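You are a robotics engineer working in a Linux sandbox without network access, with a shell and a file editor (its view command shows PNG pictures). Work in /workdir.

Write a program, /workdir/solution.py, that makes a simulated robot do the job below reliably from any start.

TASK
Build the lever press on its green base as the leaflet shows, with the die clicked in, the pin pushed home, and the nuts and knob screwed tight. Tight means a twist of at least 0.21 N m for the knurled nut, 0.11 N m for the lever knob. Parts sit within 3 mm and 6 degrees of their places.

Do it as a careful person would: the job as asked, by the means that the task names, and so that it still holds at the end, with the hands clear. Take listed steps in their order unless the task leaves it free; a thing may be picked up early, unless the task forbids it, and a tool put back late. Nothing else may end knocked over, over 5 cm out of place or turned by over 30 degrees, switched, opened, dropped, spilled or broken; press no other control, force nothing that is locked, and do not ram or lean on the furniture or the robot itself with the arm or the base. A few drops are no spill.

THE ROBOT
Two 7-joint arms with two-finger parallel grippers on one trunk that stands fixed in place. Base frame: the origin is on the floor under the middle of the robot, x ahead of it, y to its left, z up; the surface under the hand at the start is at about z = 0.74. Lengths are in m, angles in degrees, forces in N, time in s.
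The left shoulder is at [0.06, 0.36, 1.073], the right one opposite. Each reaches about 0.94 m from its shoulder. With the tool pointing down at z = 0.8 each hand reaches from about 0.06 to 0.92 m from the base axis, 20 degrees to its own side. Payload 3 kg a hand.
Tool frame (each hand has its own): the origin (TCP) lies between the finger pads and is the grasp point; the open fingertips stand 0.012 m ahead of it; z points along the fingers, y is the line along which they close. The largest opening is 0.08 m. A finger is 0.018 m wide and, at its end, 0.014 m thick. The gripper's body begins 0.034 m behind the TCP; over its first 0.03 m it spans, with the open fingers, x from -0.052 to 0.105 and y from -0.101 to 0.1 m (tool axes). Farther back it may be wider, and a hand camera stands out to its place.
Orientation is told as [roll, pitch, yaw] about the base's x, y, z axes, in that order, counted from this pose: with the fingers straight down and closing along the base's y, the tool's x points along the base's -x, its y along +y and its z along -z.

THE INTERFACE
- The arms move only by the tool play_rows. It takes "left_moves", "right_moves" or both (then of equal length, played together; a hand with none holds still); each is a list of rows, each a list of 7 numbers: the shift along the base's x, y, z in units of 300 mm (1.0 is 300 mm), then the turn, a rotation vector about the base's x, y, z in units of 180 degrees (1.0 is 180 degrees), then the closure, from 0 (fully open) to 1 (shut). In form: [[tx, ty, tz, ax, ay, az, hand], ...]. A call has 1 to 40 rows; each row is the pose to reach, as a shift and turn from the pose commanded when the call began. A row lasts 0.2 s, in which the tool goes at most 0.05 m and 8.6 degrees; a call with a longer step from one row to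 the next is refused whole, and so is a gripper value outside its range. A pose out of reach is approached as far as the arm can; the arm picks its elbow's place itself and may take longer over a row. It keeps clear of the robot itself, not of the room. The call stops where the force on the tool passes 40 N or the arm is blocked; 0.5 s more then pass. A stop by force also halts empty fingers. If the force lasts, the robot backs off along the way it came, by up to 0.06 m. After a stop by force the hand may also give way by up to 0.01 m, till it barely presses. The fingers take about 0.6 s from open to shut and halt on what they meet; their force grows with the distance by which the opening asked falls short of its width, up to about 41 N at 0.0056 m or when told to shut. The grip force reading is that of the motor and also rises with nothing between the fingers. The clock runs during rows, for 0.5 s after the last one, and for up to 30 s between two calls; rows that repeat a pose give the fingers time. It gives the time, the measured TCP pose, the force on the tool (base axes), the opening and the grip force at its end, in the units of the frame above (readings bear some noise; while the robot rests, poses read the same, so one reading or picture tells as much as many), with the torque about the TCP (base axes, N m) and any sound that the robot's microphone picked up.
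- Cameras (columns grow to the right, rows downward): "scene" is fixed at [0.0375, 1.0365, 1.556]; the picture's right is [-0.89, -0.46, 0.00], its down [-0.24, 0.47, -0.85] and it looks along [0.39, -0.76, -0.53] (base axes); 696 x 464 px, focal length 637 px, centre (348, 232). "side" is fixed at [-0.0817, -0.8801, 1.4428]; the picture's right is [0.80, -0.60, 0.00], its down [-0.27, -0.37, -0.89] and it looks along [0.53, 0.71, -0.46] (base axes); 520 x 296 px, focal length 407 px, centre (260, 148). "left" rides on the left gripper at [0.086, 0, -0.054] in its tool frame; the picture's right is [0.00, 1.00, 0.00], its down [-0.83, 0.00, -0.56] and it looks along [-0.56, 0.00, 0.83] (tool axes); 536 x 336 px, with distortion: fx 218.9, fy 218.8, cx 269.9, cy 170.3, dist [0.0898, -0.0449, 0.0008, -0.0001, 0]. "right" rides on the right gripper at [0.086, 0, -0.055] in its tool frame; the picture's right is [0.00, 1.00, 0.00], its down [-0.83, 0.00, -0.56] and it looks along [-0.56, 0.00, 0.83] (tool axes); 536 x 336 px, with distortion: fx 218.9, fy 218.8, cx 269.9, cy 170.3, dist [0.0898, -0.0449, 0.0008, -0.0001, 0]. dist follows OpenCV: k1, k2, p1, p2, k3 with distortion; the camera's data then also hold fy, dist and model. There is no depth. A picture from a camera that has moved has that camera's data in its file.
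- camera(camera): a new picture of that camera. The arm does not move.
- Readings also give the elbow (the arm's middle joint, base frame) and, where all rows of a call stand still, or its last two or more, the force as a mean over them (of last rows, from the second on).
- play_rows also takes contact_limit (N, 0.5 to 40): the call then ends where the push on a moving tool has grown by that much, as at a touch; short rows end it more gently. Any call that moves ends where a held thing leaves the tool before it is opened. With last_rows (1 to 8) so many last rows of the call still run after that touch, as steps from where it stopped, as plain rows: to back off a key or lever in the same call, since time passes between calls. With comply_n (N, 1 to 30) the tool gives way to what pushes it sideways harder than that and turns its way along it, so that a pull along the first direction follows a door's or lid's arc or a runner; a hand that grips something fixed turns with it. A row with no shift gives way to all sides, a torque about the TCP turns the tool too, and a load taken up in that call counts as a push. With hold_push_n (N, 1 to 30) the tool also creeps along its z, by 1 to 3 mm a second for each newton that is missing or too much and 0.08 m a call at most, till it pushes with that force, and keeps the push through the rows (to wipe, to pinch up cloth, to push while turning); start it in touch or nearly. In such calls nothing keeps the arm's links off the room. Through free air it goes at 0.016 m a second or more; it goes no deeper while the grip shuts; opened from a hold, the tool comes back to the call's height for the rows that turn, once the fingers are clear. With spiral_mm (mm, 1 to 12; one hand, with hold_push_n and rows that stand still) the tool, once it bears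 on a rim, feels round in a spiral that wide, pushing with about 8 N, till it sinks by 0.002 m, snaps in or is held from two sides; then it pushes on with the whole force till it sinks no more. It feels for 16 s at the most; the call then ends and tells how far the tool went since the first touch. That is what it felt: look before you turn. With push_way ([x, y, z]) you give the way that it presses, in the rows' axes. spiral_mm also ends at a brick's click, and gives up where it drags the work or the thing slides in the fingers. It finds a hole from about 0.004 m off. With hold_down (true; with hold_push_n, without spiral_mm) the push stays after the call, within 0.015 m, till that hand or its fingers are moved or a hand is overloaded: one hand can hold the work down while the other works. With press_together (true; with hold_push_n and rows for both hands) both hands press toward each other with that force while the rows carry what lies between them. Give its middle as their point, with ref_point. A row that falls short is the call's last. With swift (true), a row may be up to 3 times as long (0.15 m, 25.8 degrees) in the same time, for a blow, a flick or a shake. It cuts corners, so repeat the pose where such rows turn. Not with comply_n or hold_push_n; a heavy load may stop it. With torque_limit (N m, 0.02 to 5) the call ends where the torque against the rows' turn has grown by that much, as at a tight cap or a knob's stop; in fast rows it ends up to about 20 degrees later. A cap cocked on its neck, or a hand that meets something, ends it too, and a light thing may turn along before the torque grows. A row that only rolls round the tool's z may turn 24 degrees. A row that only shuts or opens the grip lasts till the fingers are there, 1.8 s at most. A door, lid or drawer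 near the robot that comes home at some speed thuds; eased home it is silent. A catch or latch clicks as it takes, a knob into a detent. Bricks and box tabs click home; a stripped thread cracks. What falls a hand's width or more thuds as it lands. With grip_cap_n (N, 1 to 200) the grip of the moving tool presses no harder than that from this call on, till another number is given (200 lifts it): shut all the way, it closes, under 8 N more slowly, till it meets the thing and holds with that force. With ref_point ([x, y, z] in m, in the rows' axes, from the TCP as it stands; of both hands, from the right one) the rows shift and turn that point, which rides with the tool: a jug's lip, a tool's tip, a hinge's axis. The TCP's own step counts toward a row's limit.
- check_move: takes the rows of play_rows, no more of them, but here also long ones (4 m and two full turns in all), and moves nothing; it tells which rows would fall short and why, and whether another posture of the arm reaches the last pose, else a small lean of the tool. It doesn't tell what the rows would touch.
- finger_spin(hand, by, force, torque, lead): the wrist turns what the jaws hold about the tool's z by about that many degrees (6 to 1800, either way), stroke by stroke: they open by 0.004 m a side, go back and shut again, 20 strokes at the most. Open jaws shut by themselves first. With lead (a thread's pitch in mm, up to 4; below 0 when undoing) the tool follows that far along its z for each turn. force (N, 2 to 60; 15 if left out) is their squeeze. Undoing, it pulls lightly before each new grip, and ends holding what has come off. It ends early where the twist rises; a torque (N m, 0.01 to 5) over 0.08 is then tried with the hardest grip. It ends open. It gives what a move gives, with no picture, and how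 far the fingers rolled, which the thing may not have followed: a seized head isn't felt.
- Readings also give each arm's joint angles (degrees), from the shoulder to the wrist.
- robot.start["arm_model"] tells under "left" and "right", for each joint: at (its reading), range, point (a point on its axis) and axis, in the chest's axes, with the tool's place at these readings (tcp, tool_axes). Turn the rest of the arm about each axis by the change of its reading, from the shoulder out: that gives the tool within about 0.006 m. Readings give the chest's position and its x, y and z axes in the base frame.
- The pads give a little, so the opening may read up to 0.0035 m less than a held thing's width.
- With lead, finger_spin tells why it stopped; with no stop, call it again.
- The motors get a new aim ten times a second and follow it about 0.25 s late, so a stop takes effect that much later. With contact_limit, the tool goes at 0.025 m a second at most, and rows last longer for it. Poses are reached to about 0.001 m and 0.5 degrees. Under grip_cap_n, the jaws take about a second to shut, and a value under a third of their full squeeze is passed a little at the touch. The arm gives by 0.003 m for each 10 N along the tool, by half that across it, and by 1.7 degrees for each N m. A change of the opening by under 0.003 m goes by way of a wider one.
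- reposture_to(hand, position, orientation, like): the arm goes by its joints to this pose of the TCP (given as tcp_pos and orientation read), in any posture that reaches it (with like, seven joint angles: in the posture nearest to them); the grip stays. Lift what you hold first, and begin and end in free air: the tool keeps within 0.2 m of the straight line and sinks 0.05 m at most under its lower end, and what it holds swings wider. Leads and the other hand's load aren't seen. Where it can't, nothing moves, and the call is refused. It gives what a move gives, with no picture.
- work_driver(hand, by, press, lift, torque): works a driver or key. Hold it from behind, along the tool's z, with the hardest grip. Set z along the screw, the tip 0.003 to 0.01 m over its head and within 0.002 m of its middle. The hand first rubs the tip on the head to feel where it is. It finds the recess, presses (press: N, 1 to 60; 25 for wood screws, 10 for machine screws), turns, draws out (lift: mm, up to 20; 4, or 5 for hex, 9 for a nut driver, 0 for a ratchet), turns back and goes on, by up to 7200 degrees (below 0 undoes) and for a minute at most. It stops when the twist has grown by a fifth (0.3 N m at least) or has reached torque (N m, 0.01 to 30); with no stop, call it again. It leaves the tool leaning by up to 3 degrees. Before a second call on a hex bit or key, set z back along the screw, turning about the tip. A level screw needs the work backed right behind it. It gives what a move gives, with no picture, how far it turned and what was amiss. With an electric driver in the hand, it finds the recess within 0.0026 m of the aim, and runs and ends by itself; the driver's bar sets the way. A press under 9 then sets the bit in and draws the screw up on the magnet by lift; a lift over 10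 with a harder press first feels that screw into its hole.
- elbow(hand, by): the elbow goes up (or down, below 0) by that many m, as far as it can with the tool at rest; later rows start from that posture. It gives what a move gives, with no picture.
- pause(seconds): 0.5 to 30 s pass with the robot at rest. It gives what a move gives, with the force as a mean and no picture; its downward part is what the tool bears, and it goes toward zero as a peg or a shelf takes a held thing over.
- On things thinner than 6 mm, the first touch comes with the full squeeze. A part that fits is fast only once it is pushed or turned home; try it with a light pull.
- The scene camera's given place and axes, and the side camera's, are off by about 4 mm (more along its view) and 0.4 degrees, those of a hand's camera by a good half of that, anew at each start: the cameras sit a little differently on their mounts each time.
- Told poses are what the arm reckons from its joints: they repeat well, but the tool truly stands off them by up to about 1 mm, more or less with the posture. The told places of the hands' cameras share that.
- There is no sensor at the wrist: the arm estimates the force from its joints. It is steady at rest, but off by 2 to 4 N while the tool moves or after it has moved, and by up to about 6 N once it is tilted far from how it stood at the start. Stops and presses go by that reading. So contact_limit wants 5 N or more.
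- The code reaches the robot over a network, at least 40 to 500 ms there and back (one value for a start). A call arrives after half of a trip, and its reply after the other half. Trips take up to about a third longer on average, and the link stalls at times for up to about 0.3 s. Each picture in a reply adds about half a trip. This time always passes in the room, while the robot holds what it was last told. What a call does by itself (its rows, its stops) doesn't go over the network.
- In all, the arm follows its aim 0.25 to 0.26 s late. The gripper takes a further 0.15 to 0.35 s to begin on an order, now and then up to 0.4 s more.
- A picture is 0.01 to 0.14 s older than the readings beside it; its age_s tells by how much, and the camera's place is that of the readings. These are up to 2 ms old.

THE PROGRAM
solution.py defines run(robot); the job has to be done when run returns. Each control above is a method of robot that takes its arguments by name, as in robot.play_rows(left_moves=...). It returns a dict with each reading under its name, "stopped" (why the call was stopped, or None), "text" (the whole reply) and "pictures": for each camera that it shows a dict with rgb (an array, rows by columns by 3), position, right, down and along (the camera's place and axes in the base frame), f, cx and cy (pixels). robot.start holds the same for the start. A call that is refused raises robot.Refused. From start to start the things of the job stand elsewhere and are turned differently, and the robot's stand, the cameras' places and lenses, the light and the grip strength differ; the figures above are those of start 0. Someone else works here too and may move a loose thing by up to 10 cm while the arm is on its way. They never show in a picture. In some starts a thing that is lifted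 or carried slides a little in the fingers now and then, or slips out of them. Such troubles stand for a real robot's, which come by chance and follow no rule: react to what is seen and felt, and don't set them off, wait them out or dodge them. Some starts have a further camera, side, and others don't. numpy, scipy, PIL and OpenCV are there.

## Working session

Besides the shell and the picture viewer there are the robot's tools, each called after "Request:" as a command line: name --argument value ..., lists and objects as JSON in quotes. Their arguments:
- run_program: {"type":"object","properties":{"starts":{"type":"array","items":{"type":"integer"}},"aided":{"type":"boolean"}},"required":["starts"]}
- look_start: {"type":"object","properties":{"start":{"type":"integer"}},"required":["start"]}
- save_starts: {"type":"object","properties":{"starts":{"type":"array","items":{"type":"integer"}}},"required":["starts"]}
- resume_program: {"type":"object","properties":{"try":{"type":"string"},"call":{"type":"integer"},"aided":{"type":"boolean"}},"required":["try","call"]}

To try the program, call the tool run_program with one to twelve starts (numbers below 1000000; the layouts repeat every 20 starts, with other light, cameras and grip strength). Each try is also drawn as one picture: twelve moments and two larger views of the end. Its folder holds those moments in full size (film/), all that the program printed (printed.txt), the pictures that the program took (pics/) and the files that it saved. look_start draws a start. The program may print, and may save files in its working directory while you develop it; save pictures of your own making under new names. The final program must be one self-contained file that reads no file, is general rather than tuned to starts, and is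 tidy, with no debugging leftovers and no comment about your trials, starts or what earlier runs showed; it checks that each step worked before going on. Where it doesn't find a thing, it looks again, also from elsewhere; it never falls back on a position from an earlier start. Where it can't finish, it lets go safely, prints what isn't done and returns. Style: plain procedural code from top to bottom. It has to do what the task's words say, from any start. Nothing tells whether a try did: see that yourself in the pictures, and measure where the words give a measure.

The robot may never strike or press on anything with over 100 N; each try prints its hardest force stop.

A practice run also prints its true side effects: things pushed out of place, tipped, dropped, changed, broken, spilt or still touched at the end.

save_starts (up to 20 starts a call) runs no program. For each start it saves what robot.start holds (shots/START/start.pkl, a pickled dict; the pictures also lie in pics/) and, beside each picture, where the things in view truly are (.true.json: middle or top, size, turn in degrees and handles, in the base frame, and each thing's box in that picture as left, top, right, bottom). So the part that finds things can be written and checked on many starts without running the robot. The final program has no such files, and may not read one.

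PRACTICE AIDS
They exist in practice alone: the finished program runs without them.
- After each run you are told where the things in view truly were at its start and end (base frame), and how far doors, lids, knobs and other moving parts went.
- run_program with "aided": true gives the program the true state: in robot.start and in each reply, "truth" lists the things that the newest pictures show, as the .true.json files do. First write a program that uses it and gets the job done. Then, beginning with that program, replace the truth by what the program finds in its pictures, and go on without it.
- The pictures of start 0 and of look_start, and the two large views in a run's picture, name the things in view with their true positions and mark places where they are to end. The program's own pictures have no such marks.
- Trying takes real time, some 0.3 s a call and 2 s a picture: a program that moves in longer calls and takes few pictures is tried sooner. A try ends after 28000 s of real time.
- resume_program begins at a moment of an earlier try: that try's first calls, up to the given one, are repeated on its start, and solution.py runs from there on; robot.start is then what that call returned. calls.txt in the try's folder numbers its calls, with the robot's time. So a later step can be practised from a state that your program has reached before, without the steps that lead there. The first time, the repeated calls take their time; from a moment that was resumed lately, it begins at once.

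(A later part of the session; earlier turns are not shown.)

```bash
cd /workdir && ls && wc -l src/*.py dev/*.py && cat src/a_head.py src/b_kit.py
```

```text
dev
pics
runs
shots
solution.py
src
start0
v
   146 src/a_head.py
    96 src/b_kit.py
   162 src/c_vision.py
    47 src/d_calib.py
   135 src/e_find.py
   160 src/f_robot.py
   170 src/g_plan.py
   124 src/h_survey.py
   118 src/i_handle.py
   241 src/j_fit.py
    60 dev/ba.py
     4 dev/build.py
    20 dev/calall.py
     7 dev/cmap.py
    53 dev/dims.py
    51 dev/drop.py
    26 dev/ex_lib.py
    25 dev/findtest.py
    56 dev/log.py
    45 dev/off.py
    36 dev/p1.py
    18 dev/p2.py
    16 dev/p3.py
    48 dev/pl.py
     3 dev/s0.py
    15 dev/show.py
    35 dev/ut.py
  1917 total
"""Builds the lever press. Lengths are in mm and angles in degrees; a pose is a 4 x 4 matrix."""
import contextlib
import itertools

import cv2
import numpy as np
from scipy.optimize import least_squares
from scipy.spatial import ConvexHull, KDTree
from scipy.spatial.transform import Rotation

HANDS = ("left", "right")
SIDE = {"left": 1, "right": -1}
OTHER = {"left": "right", "right": "left"}
UP = np.array([0.0, 0.0, 1.0])


# ---------------------------------------------------------------- poses

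def frame(x=0.0, y=0.0, z=0.0, yaw=0.0, pitch=0.0, roll=0.0):
    pose = np.eye(4)
    pose[:3, :3] = Rotation.from_euler("xyz", [roll, pitch, yaw], degrees=True).as_matrix()
    pose[:3, 3] = x, y, z
    return pose


FINGERS_DOWN = frame(pitch=180)
inv = np.linalg.inv


def tool_at(point, yaw=0.0, pitch=0.0, roll=0.0):
    return frame(*point, yaw, pitch, roll) @ FINGERS_DOWN


def apply(pose, points):
    return np.asarray(points, float) @ pose[:3, :3].T + pose[:3, 3]


def shifted(pose, by):
    pose = pose.copy()
    pose[:3, 3] += by
    return pose


def twisted(pose, twist, pivot=None):
    """The pose after a turn (twist[3:]) about the pivot and a shift (twist[:3])."""
    pivot = pose[:3, 3] if pivot is None else pivot
    step = np.eye(4)
    step[:3, :3] = Rotation.from_rotvec(twist[3:], degrees=True).as_matrix()
    step[:3, 3] = pivot - step[:3, :3] @ pivot + twist[:3]
    return step @ pose


def twist_between(start, goal):
    turn = Rotation.from_matrix(goal[:3, :3] @ start[:3, :3].T).as_rotvec(degrees=True)
    return np.r_[goal[:3, 3] - start[:3, 3], turn]


def size(vector):
    return float(np.linalg.norm(vector))


def yaw_of(pose):
    return float(np.degrees(np.arctan2(-pose[0, 1], pose[1, 1])))


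def tilt_of(pose):
    return float(np.degrees(np.arccos(np.clip(pose[2, 2], -1, 1))))


def spun(pose, angle, pivot=None):
    return twisted(pose, np.array([0, 0, 0, 0, 0, angle]), pivot)


def wrapped(angle):
    return (angle + 180) % 360 - 180


def rise(value, low, high):
    """0 at low, 1 at high."""
    return np.clip((value - low) / (high - low), 0, 1)


def first(items):
    return items[0]


# ---------------------------------------------------------------- shapes
# A shape is a list of convex solids and of marks on their faces. Each carries short pieces of its
# edges as rows: middle (3), extent (3), the normals of the faces on both sides (3 + 3), sharpness.

def edge_pieces(a, b, normal_a, normal_b, sharp):
    count = max(1, round(size(b - a) / 2.0))
    return [np.r_[a + (b - a) * (k + 0.5) / count, (b - a) / count, normal_a, normal_b, sharp]
            for k in range(count)]


def solid(corners, colour=None, crease=0.5):
    corners = np.asarray(corners, float)
    hull = ConvexHull(corners)
    normals = hull.equations[:, :3]
    pieces = []
    for face, neighbours in enumerate(hull.neighbors):
        for k, other in enumerate(neighbours):
            bend = normals[face] @ normals[other]
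            if other > face and bend < 0.99999:
                a, b = corners[np.delete(hull.simplices[face], k)]
                pieces += edge_pieces(a, b, normals[face], normals[other], crease * (bend < 0.8))
    return {"edges": np.array(pieces), "planes": np.unique(hull.equations.round(6), axis=0),
            "corners": corners[hull.vertices], "colour": colour}


def box(xs, ys, zs, colour=None, crease=0.5):
    return solid(list(itertools.product(xs, ys, zs)), colour, crease)


def circle(radius, z, x=0.0, y=0.0, sides=36):
    angles = np.arange(sides) * 2 * np.pi / sides
    return np.c_[x + radius * np.cos(angles), y + radius * np.sin(angles), np.full(sides, z)]


def turned(profile, colour=None, x=0.0, y=0.0, crease=0.5):
    return solid(np.vstack([circle(radius, z, x, y) for radius, z in profile]), colour, crease)


def mark(outline, normal=UP, weight=1.0):
    outline = np.asarray(outline, float)
    pieces = []
    for a, b in zip(outline, np.roll(outline, -1, axis=0)):
        pieces += edge_pieces(a, b, normal, normal, weight)
    return {"edges": np.array(pieces)}


def corners_of(shape):
    return np.vstack([piece["corners"] for piece in shape if "corners" in piece])


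def middle_of(shape, pose):
    corners = corners_of(shape)
    return apply(pose, (corners.min(0) + corners.max(0)) / 2)


def points_of(shape, pose, spacing=3):
    points = apply(pose, np.vstack([piece["edges"][:, :3] for piece in shape if "corners" in piece]))
    return points[np.unique((points / spacing).round(), axis=0, return_index=True)[1]]


# ---------------------------------------------------------------- the hand and the kit

NOMINAL_MOUNT = frame(86, 0, -55, pitch=-34.23) @ frame(yaw=90)
FINGER = [box((-8.8, 8.8), (0, 15.3), (-6, 9.3)),
          solid([(x, y, z) for x in (-9.5, 9.5) for y, z in ((9.5, -6), (16.5, -6), (19, -23), (27, -23))]),
          box((-10.5, 10.5), (12, 27), (-45, -23))]
FINGER_LINES = [((8.8, 9.65, -5), (8.8, 9.65, 8.3)), ((8.8, 2, 9.4), (8.8, 9, 9.4)),
                ((-7, 8.3, -6), (7, 8.3, -6)), ((8.8, 14.65, -5), (8.8, 14.65, 7.5))]


def ring(outer, inner, foot, top, colour):
    profile = [(outer - 0.4, foot), (outer, foot + 0.4), (outer, top - 0.4), (outer - 0.4, top)]
    return [turned(profile, colour, crease=0), mark(circle(outer - 0.2, top), weight=0.3),
            mark(circle(inner, top)), mark(circle(inner, foot), -UP)]


def cross_hole(x, y, z, radius):
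    return mark(circle(radius, y, x, z, 18)[:, [0, 2, 1]], [0, np.sign(y), 0])


POSTS = (48.0, -48.0)
PLATE = [box((-47.85, 47.85), (-79.8, 79.8), (0.8, 14), "green", 0),
         mark([(-42.6, -35.2, 14.7), (-29.3, -35.2, 14.7), (-29.3, 35.2, 14.7), (-42.6, 35.2, 14.7)], weight=2),
         mark(circle(12.6, 14), weight=0.3)]
PLATE += [mark(circle(4.3, 15.4, x, y, 14), weight=0.5) for x in (38, -38) for y in (70, -70)]
PILLARS = [turned(profile, y=y, crease=0) for y in POSTS
           for profile in ([(6, 14), (6, 82), (5, 83)], [(4, 83), (4, 106.5), (2.8, 108)])]
SHAPES = {
    "base": PLATE + PILLARS,
    "die": ring(12, 9.05, 0.3, 20, "steel")[:3],
    "seat": ring(12.7, 7, -0.5, 8, "brass"),
    "spring": [turned([(9, 1.5), (9, 32.6)], "steel", crease=1), mark(circle(7.2, 32.6))],
    "buffer": ring(11, 6.55, 1.2, 12, "black"),
    "washer": ring(10.85, 4.6, -0.3, 5, "steel"),
    "nut": [turned([(13.45, 5), (13.45, 16)], "brass"), turned([(8, 0), (8, 5)]),
            mark(circle(4.9, 16)), mark(circle(4.9, 0), -UP)],
    "punch": [turned([(7, 24), (7, 66.4)], crease=0), turned([(7, 66.4), (5.55, 68)], "steel", crease=1),
              turned([(4, 0), (5, 1), (5, 24)])],
    "knob": [turned([(11.5, 8), (14.5, 14), (15, 22), (14.2, 28), (8.7, 34.5), (3, 36)], "red", crease=0),
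             turned([(8.3, 0), (8.3, 8)], crease=0)],
    "bar": [box((-16, 16), (-66, 66), (0.6, 14), "blue"), mark(circle(5.45, 14))]
    + [mark(circle(6.6, 14, y=y)) for y in POSTS],
    "bridge": [box((-15.9, 15.9), (-66, 66), (0.5, 14), "green", 0.3), box((15, 23), (-14, 14), (0.5, 14), crease=0),
               box((22.1, 45.9), (-13.9, 13.9), (0.5, 31.6), crease=0), mark(circle(7.5, 14))]
    + [mark(circle(4.5, 14, y=y), weight=2) for y in POSTS]
    + [solid([(x, side * y, z) for x, y, z in itertools.product((22.1, 45.9), (6.5, 13.9), (30, 46.5))]
             + [(x, side * y, 49.5) for x in (24, 45) for y in (8.5, 13.9)], crease=0) for side in (1, -1)]
    + [cross_hole(34, y, 38.6, 3.6) for y in (13.9, -13.9)],
    "lever": [box((-81.1, 58), (-6.1, 6.1), (0.5, 14), "steel"), box((26.3, 32.4), (-9.9, 9.9), (0.5, 14), crease=0),
              box((57.8, 80.9), (-13.9, 13.9), (0.5, 20), "steel"), turned([(2.9, 14), (2.9, 19), (2.1, 20)], x=-72)]
    + [cross_hole(45, y, 7, 3.6) for y in (6.1, -6.1)],
    "pin": [solid(np.vstack([circle(8, y, 0, 7, 6)[:, [0, 2, 1]] for y in (-9.8, 9.8)]), "brass"),
            solid(np.vstack([circle(r, y, 0, 7, 24)[:, [0, 2, 1]] for r, y in ((2.3, 9.8), (2.3, 39), (1.6, 42.4))]),
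                  "steel", 0)],
}
STANDS = {"washer": [turned([(20, -18), (20, -11)]), turned([(6, -11), (6, 7)])],
          "punch": [turned([(27, -6), (27, 22)])]}
ROUND = ("die", "seat", "spring", "buffer", "washer", "nut", "punch", "knob")
REVERSIBLE = ("seat", "spring", "buffer", "washer", "bar")
# How high over the bench the parts on stands are.
ON_STAND = {"washer": 18.0, "punch": 6.0}
# How a part can lie: pitch, roll and its rank, which is the number of new grips it takes to stand it up.
RESTS = dict.fromkeys(ROUND, [(0, 0, 0), (90, 0, 1)]) | {
    "die": [(0, 0, 0), (90, 0, 1), (180, 0, 2)],
    "nut": [(0, 0, 0), (90, 0, 1), (180, 0, 2)],
    "bar": [(0, 0, 0), (0, 90, 1), (90, 0, 2)],
    "bridge": [(0, 0, 0), (-90, 0, 1), (-138.3, 0, 1), (90, 0, 1), (60, 90, 2), (60, -90, 2)],
    "lever": [(0, 0, 0), (90, 0, 1), (-3.2, 90, 2), (-3.2, -90, 2), (0, 180, 2)],
    "pin": [(0, 0, 0), (0, 90, 1)],
}
# Where the tool holds a part, and the width between the pads. The first grip is the one for fitting it.
GRIPS = {kind: [(tool_at((0, 0, height)), width)] for kind, height, width in (
    ("die", 21, 24), ("seat", 13, 25.4), ("spring", 26, 18), ("buffer", 13.5, 22), ("washer", 7, 21.7),
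    ("nut", 17, 27.4), ("punch", 54, 14), ("knob", 23, 30))} | {
    "bar": [(tool_at((0, y, 15), 90), 32) for y in (0, 22, -22)] + [(tool_at((0, 22, 7), roll=90), 14)],
    "bridge": [(tool_at((34, 0, 40)), 28), (tool_at((0, 27, 19), 90), 32), (tool_at((0, -27, 19), 90), 32),
               (tool_at((-3, 0, 7), roll=90), 14)],
    "lever": [(tool_at((x, 0, 13.5)), 12) for x in (12, -10, 45)] + [(tool_at((-10, 0, 7), roll=90), 14)],
    "pin": [(tool_at((0, -2, 13), 90), 16)],
}
# The leaflet's steps: the part, its place on the base, the heights of its foot where it enters and where
# it is let go, and the thing that guides it.
STEPS = ([("die", frame(0, 0, 8), 14, 8, "base")]
         + [("seat", frame(0, y, 14), 108, 66, "base") for y in POSTS]
         + [("spring", frame(0, y, 22), 108, 53, "base") for y in POSTS]
         + [("bar", frame(0, 0, 56), 108, 58, "base")]
         + [("buffer", frame(0, y, 70), 108, 71.5, "base") for y in POSTS]
         + [("punch", frame(0, 0, 46), 70, 47, "bar"), ("bridge", frame(0, 0, 83), 114, 83.5, "base")]
         + [("washer", frame(0, y, 97), 108, 104, "base") for y in POSTS]
         + [("nut", frame(0, y, 102), 109, 109, "base") for y in POSTS]
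         + [("lever", frame(-11, 0, 114.3), 133, 115, "bridge"), ("pin", frame(34, -24, 114.3), 114.3, 114.3, "bridge"),
            ("knob", frame(-83, 0, 127), 134, 133, "bridge")])
# The pitch of a thread, and the twist to which it is tightened (N m) where the grip is strong enough.
THREADS = {"nut": (1.25, 0.36), "knob": (1.0, 0.3)}
```

```bash
cd /workdir && cat src/c_*.py src/d_*.py
```

```text
# ---------------------------------------------------------------- pictures

def project(view, points):
    local = (np.asarray(points, float) - view["pose"][:3, 3]) @ view["pose"][:3, :3]
    depth = np.maximum(local[..., 2], 1e-3)
    x, y = local[..., 0] / depth, local[..., 1] / depth
    k1, k2, p1, p2, k3 = view["dist"]
    r2 = np.minimum(x * x + y * y, 2.5)
    radial = 1 + r2 * (k1 + r2 * (k2 + r2 * k3)) + 2 * np.clip(p1 * y + p2 * x, -0.1, 0.1)
    return np.stack([x * radial + p2 * r2, y * radial + p1 * r2], -1) * view["focal"] + view["centre"]


def finger_mask(view, opening):
    """1 where the picture shows the room, 0 on the fingers and along its border."""
    mask = np.zeros(view["rgb"].shape[:2], np.uint8)
    mask[1:-1, 1:-1] = 1
    for side, piece in itertools.product((1, -1), FINGER):
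        corners = apply(view["tool"], (piece["corners"] + [0, opening / 2, 0]) * [1, side, 1])
        cv2.fillConvexPoly(mask, cv2.convexHull(project(view, corners).round().astype(np.int32)), 0)
    return cv2.erode(mask, np.ones((5, 5), np.uint8)).astype(np.float32)


def make_view(picture, tcp, opening, mount):
    """A hand camera's picture with its pose and its edge map."""
    axes = np.column_stack([picture["right"], picture["down"], picture["along"]])
    tool = frame(*tcp)
    tool[:3, :3] = Rotation.from_matrix(axes).as_matrix() @ NOMINAL_MOUNT[:3, :3].T
    rgb = cv2.GaussianBlur(np.asarray(picture["rgb"], np.float32), (0, 0), 0.6)
    tones = cv2.transform(rgb, np.array([[0.33, 0.34, 0.33], [1.2, -1.2, 0], [-0.7, -0.7, 1.4]]))
    light = cv2.GaussianBlur(tones[..., 0], (0, 0), 6) + 25
    gx = cv2.Scharr(tones, -1, 1, 0) / 32 / light[..., None]
    gy = cv2.Scharr(tones, -1, 0, 1) / 32 / light[..., None]
    xx, yy, xy = (gx * gx).sum(2), (gy * gy).sum(2), (gx * gy).sum(2)
    floor = max(0.03 ** 2, 3 * float(np.median(xx + yy)))
    view = {"tool": tool, "pose": tool @ mount, "rgb": rgb, "tones": tones, "light": light,
            "slopes": np.dstack([xx - yy, 2 * xy]) / (xx + yy + floor)[..., None],
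            "focal": np.array([picture["f"], picture.get("fy", picture["f"])]),
            "centre": np.array([picture["cx"], picture["cy"]]) - 0.5,
            "dist": picture.get("dist", np.zeros(5)), "opening": opening}
    view["mask"] = finger_mask(view, opening)
    return view


def sample(image, pixels, method=cv2.INTER_LINEAR):
    grid = np.clip(pixels, -9, 9999).astype(np.float32)
    if grid.ndim == 2:
        return cv2.remap(image, grid[None], None, method)[0]
    return cv2.remap(image, grid, None, method)


def hidden(shape, points, eye):
    """Which points the shape's solids hide from the eye (all in the shape's frame)."""
    rays = eye - points
    rays /= np.linalg.norm(rays, axis=1, keepdims=True)
    covered = np.zeros(len(points), bool)
    for piece in shape:
        if "planes" in piece:
            height = points @ piece["planes"][:, :3].T + piece["planes"][:, 3] + 0.05
            rate = rays @ piece["planes"][:, :3].T + 1e-12
            enter = np.where(rate < 0, -height / rate, 0).max(1)
            leave = np.where(rate > 0, -height / rate, 1e9).min(1)
            covered |= np.maximum(enter, 0) < leave
    return covered


def outline(view, shape, pose, others=()):
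    """The edges of a shape that a view shows: points, their normals in the picture, weights."""
    eye = apply(inv(pose), view["pose"][:3, 3])
    edges = np.vstack([piece["edges"] for piece in shape])
    sight = eye - edges[:, :3]
    front_a, front_b = (sight * edges[:, 6:9]).sum(1) > 0, (sight * edges[:, 9:12]).sum(1) > 0
    weights = np.where(front_a != front_b, 1.0, edges[:, 12] * front_a)
    edges, weights = edges[weights > 0], weights[weights > 0]
    points = apply(pose, edges[:, :3])
    keep = ~hidden(shape, edges[:, :3], eye)
    for other, place in others:
        keep &= ~hidden(other, apply(inv(place), points), apply(inv(place), view["pose"][:3, 3]))
    pixels = project(view, points)
    along = (project(view, points + 0.01 * edges[:, 3:6] @ pose[:3, :3].T) - pixels) * 100
    length = np.linalg.norm(along, axis=1) + 1e-9
    keep &= sample(view["mask"], pixels) > 0.99
    return points[keep], (along[:, ::-1] * [1, -1] / length[:, None])[keep], (weights * length)[keep]


def agreement(view, pixels, normals):
    """How well the picture's edges run as expected at these pixels, from -1 to 1."""
    doubled = np.c_[normals[:, 0] ** 2 - normals[:, 1] ** 2, 2 * normals[:, 0] * normals[:, 1]]
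    return (sample(view["slopes"], pixels) * doubled).sum(-1)


def edge_offsets(view, pixels, normals, reach):
    """How far along its normal each pixel lies from the likeliest edge, and that edge's strength."""
    steps = np.arange(-reach - 0.75, reach + 0.76, 0.25)
    lines = pixels[:, None] + steps[:, None] * normals[:, None]
    beside = normals[:, None, ::-1] * [0.8, -0.8]
    profile = sum(sample(view["tones"], lines + k * beside, cv2.INTER_CUBIC) for k in (-1, 0, 1)) / 3
    slope = np.linalg.norm(profile[:, 4:] - profile[:, :-4], axis=2)
    slope /= sample(view["light"], pixels)[:, None] + 1
    before, here, after, steps = slope[:, :-2], slope[:, 1:-1], slope[:, 2:], steps[3:-3]
    merit = here * (here >= before) * (here > after) * np.exp(-0.7 * (steps / reach) ** 2)
    best = np.arange(len(pixels)), merit.argmax(1)
    bend = np.minimum(before[best] - 2 * here[best] + after[best], -1e-9)
    offsets = steps[best[1]] + np.clip(0.125 * (before[best] - after[best]) / bend, -0.2, 0.2)
    return offsets, (merit[best] > 0) * here[best] ** 2 / (here[best] ** 2 + 0.05 ** 2)


def shift_grid(reach, step, axes=((1, 0, 0), (0, 1, 0))):
    ticks = np.arange(-reach, reach + 1e-6, step)
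    grid = np.array(list(itertools.product(ticks, repeat=len(axes))))
    return grid[np.linalg.norm(grid, axis=1) <= reach * 1.05] @ np.array(axes, float)


def search(views, shape, poses, shifts=np.zeros((1, 3)), others=()):
    """The best of the poses, each tried with all shifts, and its edge score."""
    best = poses[0], -1.0
    for pose in poses:
        total, weight = np.zeros(len(shifts)), 10.0
        for view in views:
            points, normals, weights = outline(view, shape, pose, others)
            if len(points):
                pixels = project(view, points)
                rates = np.stack([project(view, points + axis) - pixels for axis in np.eye(3)])
                total += agreement(view, pixels + np.tensordot(shifts, rates, 1), normals) @ weights
                weight += weights.sum()
        if total.max() / weight > best[1]:
            best = shifted(pose, shifts[total.argmax()]), total.max() / weight
    return best


def refine(views, shape, pose, freedoms, others=(), reaches=(3, 2, 1.5, 1.5), pivot=None):
    """Fits the pose to the edges. Each freedom is a twist about as large as it is uncertain."""
    start, freedoms = pose, np.asarray(freedoms, float)
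    pivot = pose[:3, 3] if pivot is None else pivot
    amounts = np.zeros(len(freedoms))
    for reach in reaches:
        rows = []
        for view in views:
            points, normals, weights = outline(view, shape, pose, others)
            if len(points):
                pixels = project(view, points)
                offsets, strength = edge_offsets(view, pixels, normals, reach)
                moves = [f[:3] + np.cross(np.radians(f[3:]), points - pivot) for f in freedoms]
                rates = [((project(view, points + m / 100) - pixels) * normals).sum(1) * 100 for m in moves]
                rows.append(np.column_stack(rates + [offsets, weights * strength]))
        if not rows:
            break
        rows = np.vstack(rows)
        rates, offsets, step = rows[:, :-2], rows[:, -2], np.zeros(len(freedoms))
        for scale in (reach, reach / 2, reach / 3, reach / 3):
            trust = rows[:, -1] / (1 + ((offsets - rates @ step) / scale) ** 2) ** 2
            step = np.linalg.solve((rates.T * trust) @ rates + np.eye(len(step)),
                                   (rates.T * trust) @ offsets - amounts)
        amounts += step
        pose = twisted(start, amounts @ freedoms, pivot)
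    return search(views, shape, [pose], others=others)


def freedom(x=0.0, y=0.0, z=0.0, roll=0.0, pitch=0.0, yaw=0.0, axes=np.eye(4)):
    twists = np.diag([x, y, z, roll, pitch, yaw]) @ np.kron(np.eye(2), axes[:3, :3].T)
    return twists[twists.any(1)]


# ---------------------------------------------------------------- calibration

def finger_marks(opening):
    lines = [(np.array(line) + [0, opening / 2, 0]) * [1, side, 1] for line in FINGER_LINES for side in (1, -1)]
    return [mark(line, [1, 0, 0], 0.5) for line in lines]


def mount_from_fingers(views):
    """The camera's place on the hand, told by where its pictures show the fingers."""
    marks = finger_marks(views[0]["opening"])
    views = [dict(view, pose=NOMINAL_MOUNT, mask=np.ones_like(view["mask"])) for view in views]
    pose = search(views, marks, [np.eye(4)], shift_grid(7, 0.7, np.eye(3)))[0]
    pose = refine(views, marks, pose, freedom(3, 3, 3, yaw=0.5, axes=NOMINAL_MOUNT))[0]
    return inv(pose) @ NOMINAL_MOUNT


def calibrate(views, mount, base):
    """Fits the camera's place on the hand and the base's pose to the fingers and the base in the views."""
    marks = finger_marks(views[0]["opening"])

    def unpack(x):
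        return twisted(mount, x[:6]), twisted(base, np.r_[x[6:9], 0, 0, x[9]]), x[10:].reshape(-1, 3)

    def scenes(x):
        camera, place, sags = unpack(x)
        for view, sag in zip(views, sags):
            yield dict(view, pose=camera, mask=np.ones_like(view["mask"])), marks, ()
            yield dict(view, pose=inv(place) @ shifted(view["tool"], sag) @ camera), PLATE, [(PILLARS, np.eye(4))]

    def residuals(x):
        errors = [((project(view, points) - pixels) * normals).sum(1) * weights
                  for (view, _, _), (points, pixels, normals, weights) in zip(scenes(x), found)]
        return np.concatenate(errors + [twist_between(NOMINAL_MOUNT, unpack(x)[0]) * np.repeat([0.03, 0.5], 3),
                                        x[10:] * 0.3])

    x = np.zeros(10 + 3 * len(views))
    for reach in (3, 2, 1.5):
        found = []
        for view, shape, others in scenes(x):
            points, normals, weights = outline(view, shape, np.eye(4), others)
            pixels = project(view, points)
            offsets, strength = edge_offsets(view, pixels, normals, reach)
            found.append((points, pixels + normals * offsets[:, None], normals, 0.07 * np.sqrt(weights * strength)))
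        x = least_squares(residuals, x, loss="cauchy", f_scale=0.035 * reach, max_nfev=8).x
    return unpack(x)[:2]
```

```bash
cd /workdir && cat src/e_*.py src/f_*.py
```

```text
# ---------------------------------------------------------------- finding things

CELL = 2.0


def colour_map(view, colour):
    """For each pixel, how much it looks like the colour when compared with the wood round it."""
    if colour not in view:
        small = cv2.resize(view["rgb"], None, fx=0.25, fy=0.25, interpolation=cv2.INTER_AREA)
        warmth = np.log((small[..., 0] + 8) / (small[..., 2] + 8))
        typical = cv2.medianBlur(small.astype(np.uint8), 13).astype(np.float32)
        wooden = (np.abs(small - typical).max(2) < 14) * (0.002 + rise(warmth, 0.2, 0.6) + rise(small[..., 0], 225, 250))
        wood = cv2.GaussianBlur(np.dstack([small * wooden[..., None], wooden]) + 1e-6, (0, 0), 4)
        wood = cv2.resize(wood[..., :3] / wood[..., 3:], view["rgb"].shape[1::-1])
        ratio = np.log((view["rgb"] + 8) / (wood + 8)).astype(np.float32)
        light, red, blue = ratio.mean(2), ratio[..., 0] - ratio[..., 1], ratio[..., 2] - ratio[..., 1]
        paled = blue / np.maximum(np.log((wood[..., 1] + 8) / (wood[..., 2] + 8)), 0.12)
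        view.update(steel=rise(paled, 0.12, 0.4) * rise(red, -0.5, -0.35) * rise(light, -1.1, -0.7) * rise(red, 0.2, 0),
                    brass=np.maximum(rise(blue, -0.1, -0.3), 0.5 * rise(light, 0.2, 0.4)) * rise(red, 0.5, 0.3),
                    black=rise(light, -0.35, -0.7) * rise(red, -0.55, -0.4) * rise(red, 0.3, 0.1),
                    red=rise(red, 0.2, 0.45), blue=rise(paled, 0.5, 1.1) * rise(red, -0.1, -0.3),
                    green=rise(red, -0.3, -0.45) * rise(paled, 1.3, 0.9),
                    paper=np.log((view["rgb"][..., 2] + 8) / (view["rgb"][..., 0] + 8)))
    return view[colour].astype(np.float32)


def silhouette(size_px, shape, to_pixels):
    image = np.zeros(size_px, np.float32)
    for piece in shape:
        if piece.get("colour") and "corners" in piece:
            cv2.fillConvexPoly(image, cv2.convexHull((to_pixels(piece["corners"]) * 16).astype(np.int32)), 1, shift=4)
    return image


def colour_score(views, shape, pose):
    """How much of the shape has its own colour in the views."""
    total, area = 0.0, 1e-6
    for view, piece in itertools.product(views, shape):
        if piece.get("colour") and in_sight(view, pose[:3, 3]):
            inside = silhouette(view["mask"].shape, [piece], lambda corners: project(view, apply(pose, corners)))
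            total += (inside * view["mask"] * colour_map(view, piece["colour"])).sum()
            area += (inside * view["mask"]).sum()
    return total / area


def in_sight(view, point):
    return sample(view["mask"], project(view, [point]))[0] > 0.99


def best_views(views, point, count=4):
    showing = [view for view in views if in_sight(view, point)]
    return sorted(showing, key=lambda view: size(view["pose"][:3, 3] - point))[:count]


def bench_map(views, colour, places):
    """A colour's likeness at the places, averaged over the views with the nearer ones counting more."""
    total, weight = np.zeros(places.shape[:-1]), 1e-6
    for view in views:
        pixels = project(view, places)
        share = sample(view["mask"], pixels) * (300 / np.linalg.norm(places - view["pose"][:3, 3], axis=-1)) ** 4
        total, weight = total + share * sample(colour_map(view, colour), pixels), weight + share
    return (total / weight).astype(np.float32)


def stands_round(kind, pose):
    return kind in ROUND and abs(pose[2, 2]) > 0.99


def visible_shape(kind, pose):
    return SHAPES[kind][:2] if kind == "punch" and stands_round(kind, pose) else SHAPES[kind]


def doubtful_turns(kind, pose):
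    """The turns about the upright between which a patch of colour does not decide."""
    if stands_round(kind, pose):
        return [0]
    if np.ptp(apply(pose, corners_of(SHAPES[kind]))[:, :2], axis=0).max() < 45:
        return range(0, 360, 12)
    return [turn + flip for turn in range(-9, 10, 3) for flip in (0, 180)]


def resting(kind, pitch, roll, lean=0.0):
    """The part turned so, with its long side along x, its middle over the origin and its lowest point at z = 0."""
    corners, pose = corners_of(SHAPES[kind]), frame(pitch=pitch, roll=roll)
    length, width, _ = np.ptp(apply(pose, corners), axis=0)
    pose = frame(pitch=lean) @ frame(yaw=90 * (width > length and kind not in ROUND)) @ pose
    lowest = apply(pose, corners)[:, 2].min() if pitch or roll or lean else 0
    return shifted(pose, -np.r_[middle_of(SHAPES[kind], pose)[:2], lowest])


def find(views, kind, rest, corner, far_corner, count):
    """The likeliest poses of a thing that lies as in `rest` somewhere between the corners, with scores."""
    shape, turns = visible_shape(kind, rest), doubtful_turns(kind, rest)
    xs, ys = (np.arange(low, high, CELL) for low, high in zip(corner, far_corner))
    layers = []
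    for colour in sorted({piece["colour"] for piece in shape if piece.get("colour")}):
        pieces = [piece for piece in shape if piece.get("colour") == colour]
        heights = apply(rest, pieces[0]["corners"])[:, 2]
        places = np.stack(np.meshgrid(xs, ys, 0.35 * heights.min() + 0.65 * heights.max()), -1)[:, :, 0]
        layers.append((pieces, bench_map(views, colour, places)))
    half = int(np.linalg.norm(apply(rest, corners_of(shape))[:, :2], axis=1).max() / CELL) + 8
    yaws = np.arange(0, 360 if len(turns) > 1 else 1, 6)
    merits = np.zeros((len(yaws), len(ys), len(xs)), np.float32)
    for (k, yaw), (pieces, layer) in itertools.product(enumerate(yaws), layers):
        inside = silhouette((2 * half + 1,) * 2, pieces,
                            lambda corners: apply(frame(yaw=yaw) @ rest, corners)[:, :2] / CELL + half)
        beside = cv2.dilate(inside, np.ones((13, 13))) - cv2.dilate(inside, np.ones((5, 5)))
        merits[k] += cv2.filter2D(layer, -1, inside / inside.sum() - beside / beside.sum()) / len(layers)
    found = []
    while len(found) < count and merits.max() > 0.1:
        k, row, column = np.unravel_index(merits.argmax(), merits.shape)
        merits[:, max(0, row - half // 2):row + half // 2, max(0, column - half // 2):column + half // 2] = 0
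        poses = [frame(xs[column], ys[row], 0, yaws[k] + turn) @ rest for turn in turns]
        near = best_views(views, middle_of(shape, poses[0]))
        pose = search(near, shape, poses, shift_grid(6 + half / 2, 1.2))[0]
        pose, score = refine(near, shape, pose, freedom(2, 2, yaw=2 * (len(turns) > 1)))
        found.append((score * rise(colour_score(near, shape, pose), -0.3, 0.4), pose))
    return found


def find_leaflet(views, base):
    """The middle of the leaflet's foot, where the wood behind the base gives way to paper, or None."""
    xs, ys = np.arange(55, 340, CELL), np.arange(-400, 400, CELL)
    paper = bench_map(views, "paper", apply(base, np.stack(np.meshgrid(xs, ys, 0.0), -1)[:, :, 0]))
    steps = np.clip(paper[:, 4:] - paper[:, :-4], -0.4, 0.4) * (paper[:, 4:] != 0)
    best = 0.1, None
    for yaw in np.arange(-25, 25.1, 0.5):
        line = np.zeros((209, 101), np.float32)
        line[np.arange(209), np.round(50 - np.tan(np.radians(yaw)) * np.arange(-104, 105)).astype(int)] = 1 / 209
        _, merit, _, (column, row) = cv2.minMaxLoc(cv2.filter2D(steps, -1, line, borderType=cv2.BORDER_CONSTANT))
        if merit > best[0]:
            best = merit, base @ frame(xs[column + 2], ys[row], 0, yaw)
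    return best[1]


# ---------------------------------------------------------------- the robot

SHOULDER = {"left": np.array([60.0, 360.0, 1073.0]), "right": np.array([60.0, -360.0, 1073.0])}
# The hand above its fingers, as boxes in the tool frame: x from, x to, half width, lower end.
HAND_BOXES = [(-21, 21, 102, -34), (-26, 26, 103, -50), (-32, 32, 104, -76), (66, 106, 16, -35),
              (20, 70, 9, -55), (-53, -20, 11, -45), (-50, 50, 50, -100)]
HAND_POINTS = np.array([(x, y, end) for low, high, half, end in HAND_BOXES for x in np.linspace(low, high, 3)
                        for y in np.linspace(-half, half, half // 12 + 2)])
WRIST_RADIUS = 65.0
FINGERTIP = 12.3
WIDE = 80.0
ROW_UNITS = np.repeat([300.0, 180.0], 3)
state = {}


class Mishap(Exception):
    """Something did not go as it should."""


def call(control, **arguments):
    try:
        reply = getattr(state["robot"], control)(**arguments)
    except state["robot"].Refused as refusal:
        raise Mishap(f"the robot refused: {refusal}") from None
    state["readings"].update(reply)
    state["heard"] += " ".join(line for line in reply["text"].splitlines() if "heard" in line)
    return reply


def tool(hand):
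    roll, pitch, yaw = state["readings"][hand + "_orientation"]
    return tool_at(np.array(state["readings"][hand + "_tcp_pos"]) * 1000, yaw, pitch, roll)


def opening(hand):
    return state["readings"][hand + "_grip_width"] * 1000


def wrist_turn(hand, pose):
    """How far the last joint stands from the middle of its range at this pose."""
    x, y, _ = pose[:3, 3] - SHOULDER[hand]
    return wrapped(yaw_of(pose) - np.degrees(np.arctan2(y, x)) + 45 * SIDE[hand])


def stretch(hand, pose):
    """The distance from the shoulder to the wrist at this pose."""
    shoulder = (SHOULDER[hand] - pose[:3, 3]) @ pose[:3, :3]
    return float(np.hypot(size(shoulder[:2]) - 88, shoulder[2] + 207))


def lowest_wrist(pose):
    """Where the wrist is at this pose if it hangs as low as it can."""
    return apply(pose, np.r_[-88 * pose[2, :2] / max(size(pose[2, :2]), 0.1), -207])


def hand_points(pose, width):
    tips = list(itertools.product((-9, 9), (-width / 2 - 14, width / 2 + 14), [FINGERTIP]))
    return apply(pose, tips), np.vstack([apply(pose, HAND_POINTS), lowest_wrist(pose) - UP * WRIST_RADIUS])


def above(pose, floor, width=WIDE):
    """The pose, raised as far as the hand needs to stay over the floor."""
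    tips, body = hand_points(pose, width)
    return shifted(pose, UP * max(0.0, floor + 0.7 - tips[:, 2].min(), floor + 5 - body[:, 2].min()))


def raised(pose):
    return above(pose, state["bench"] + 192)


def way(hand, stations, step=45.0, turn=8.0, least=1):
    """Poses on straight lines through the stations, with the wrist turning inside its range."""
    poses = []
    for start, goal in zip(stations, stations[1:]):
        heading = [yaw_of(pose) - wrist_turn(hand, pose) for pose in (start, goal)]
        spin = wrapped(heading[1] - heading[0]) + wrist_turn(hand, goal) - wrist_turn(hand, start)
        rest = twist_between(start, spun(goal, -spin))
        count = max(least, int(max(size(rest[:3]) / step, (abs(spin) + size(rest[3:])) / turn)) + 1)
        poses += [spun(twisted(start, rest * k / count), spin * k / count) for k in range(1, count + 1)]
    return poses


def rows_of(hand, poses):
    closure = float(np.clip(1 - state["jaws"][hand] / WIDE, 0, 1))
    return [[*map(float, twist_between(state["aim"][hand], pose) / ROW_UNITS), closure] for pose in poses]


def play(hand, poses, **options):
    reply = call("play_rows", **{hand + "_moves": rows_of(hand, poses)}, **options)
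    gave_way = reply["stopped"] or "hold_push_n" in options or "out of reach" in reply["text"]
    state["aim"][hand] = tool(hand) if gave_way else poses[-1]
    if state["load"] and state["load"]["hand"] == hand and opening(hand) < state["load"]["grip"]["width"] - 6:
        raise Mishap(f"the {state['load']['thing']['kind']} slipped out of the fingers")
    return reply


def move(hand, *goals, step=45.0, **options):
    """Moves through the goals. Tells whether it was stopped on the way."""
    poses = way(hand, [state["aim"][hand], *goals], step)
    for k in range(0, len(poses), 20):
        if play(hand, poses[k:k + 20] + poses[-1:] * (k + 20 >= len(poses)), **options)["stopped"]:
            return True
    return False


def move_freely(hand, *goals, **options):
    """A move through free air, after which the readings tell what pose is commanded."""
    for _ in range(3):
        if move(hand, *goals, **options):
            raise Mishap(f"the {hand} hand was stopped")
        miss = twist_between(goals[-1], tool(hand))
        if size(miss[:3]) < 1.5 and size(miss[3:]) < 0.8:
            state["aim"][hand] = twisted(goals[-1], 0.35 * miss)
            return
        state["aim"][hand], goals = tool(hand), goals[-1:]
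    raise Mishap(f"the {hand} hand fell short of its goal")


def park(hand):
    """Takes the hand aside, and gives an arm that has wound itself up its plain posture again."""
    rest = tool_at((520, 560 * SIDE[hand], state["bench"] + 330), -20 * SIDE[hand])
    if size(twist_between(rest, tool(hand))) > 10:
        move(hand, raised(state["aim"][hand]), rest)
        state["aim"][hand] = tool(hand)
    if size(twist_between(rest, tool(hand))[:3]) > 80:
        raise Mishap(f"the {hand} hand cannot get out of the way")
    if wound_up(hand):
        with contextlib.suppress(Mishap):
            call("reposture_to", hand=hand, position=list(rest[:3, 3] / 1000), orientation=[0, 0, yaw_of(rest)],
                 like=[-23, -5, 0, 128, 0, 57, -43])
        state["aim"][hand] = tool(hand)


def wound_up(hand):
    return np.abs(state["readings"][hand + "_joint angles"][2:5:2]).max() > 60


def travel(hand, goal):
    park(OTHER[hand])
    move_freely(hand, raised(state["aim"][hand]), raised(goal), goal)


def reachable(hand, *stations):
    poses = way(hand, [state["aim"][hand], raised(state["aim"][hand]), raised(stations[0]), *stations], 1000, 60)
    try:
        return "short" not in state["robot"].check_move(**{hand + "_moves": rows_of(hand, poses)})["text"]
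    except state["robot"].Refused:
        return False


def jaws(hand, width):
    state["jaws"][hand] = width
    play(hand, [state["aim"][hand]] * 2)


def look(hand):
    picture = call("camera", camera=hand)["pictures"][hand]
    return make_view(picture, tool(hand)[:3, 3], opening(hand), state["mount"][hand])
```

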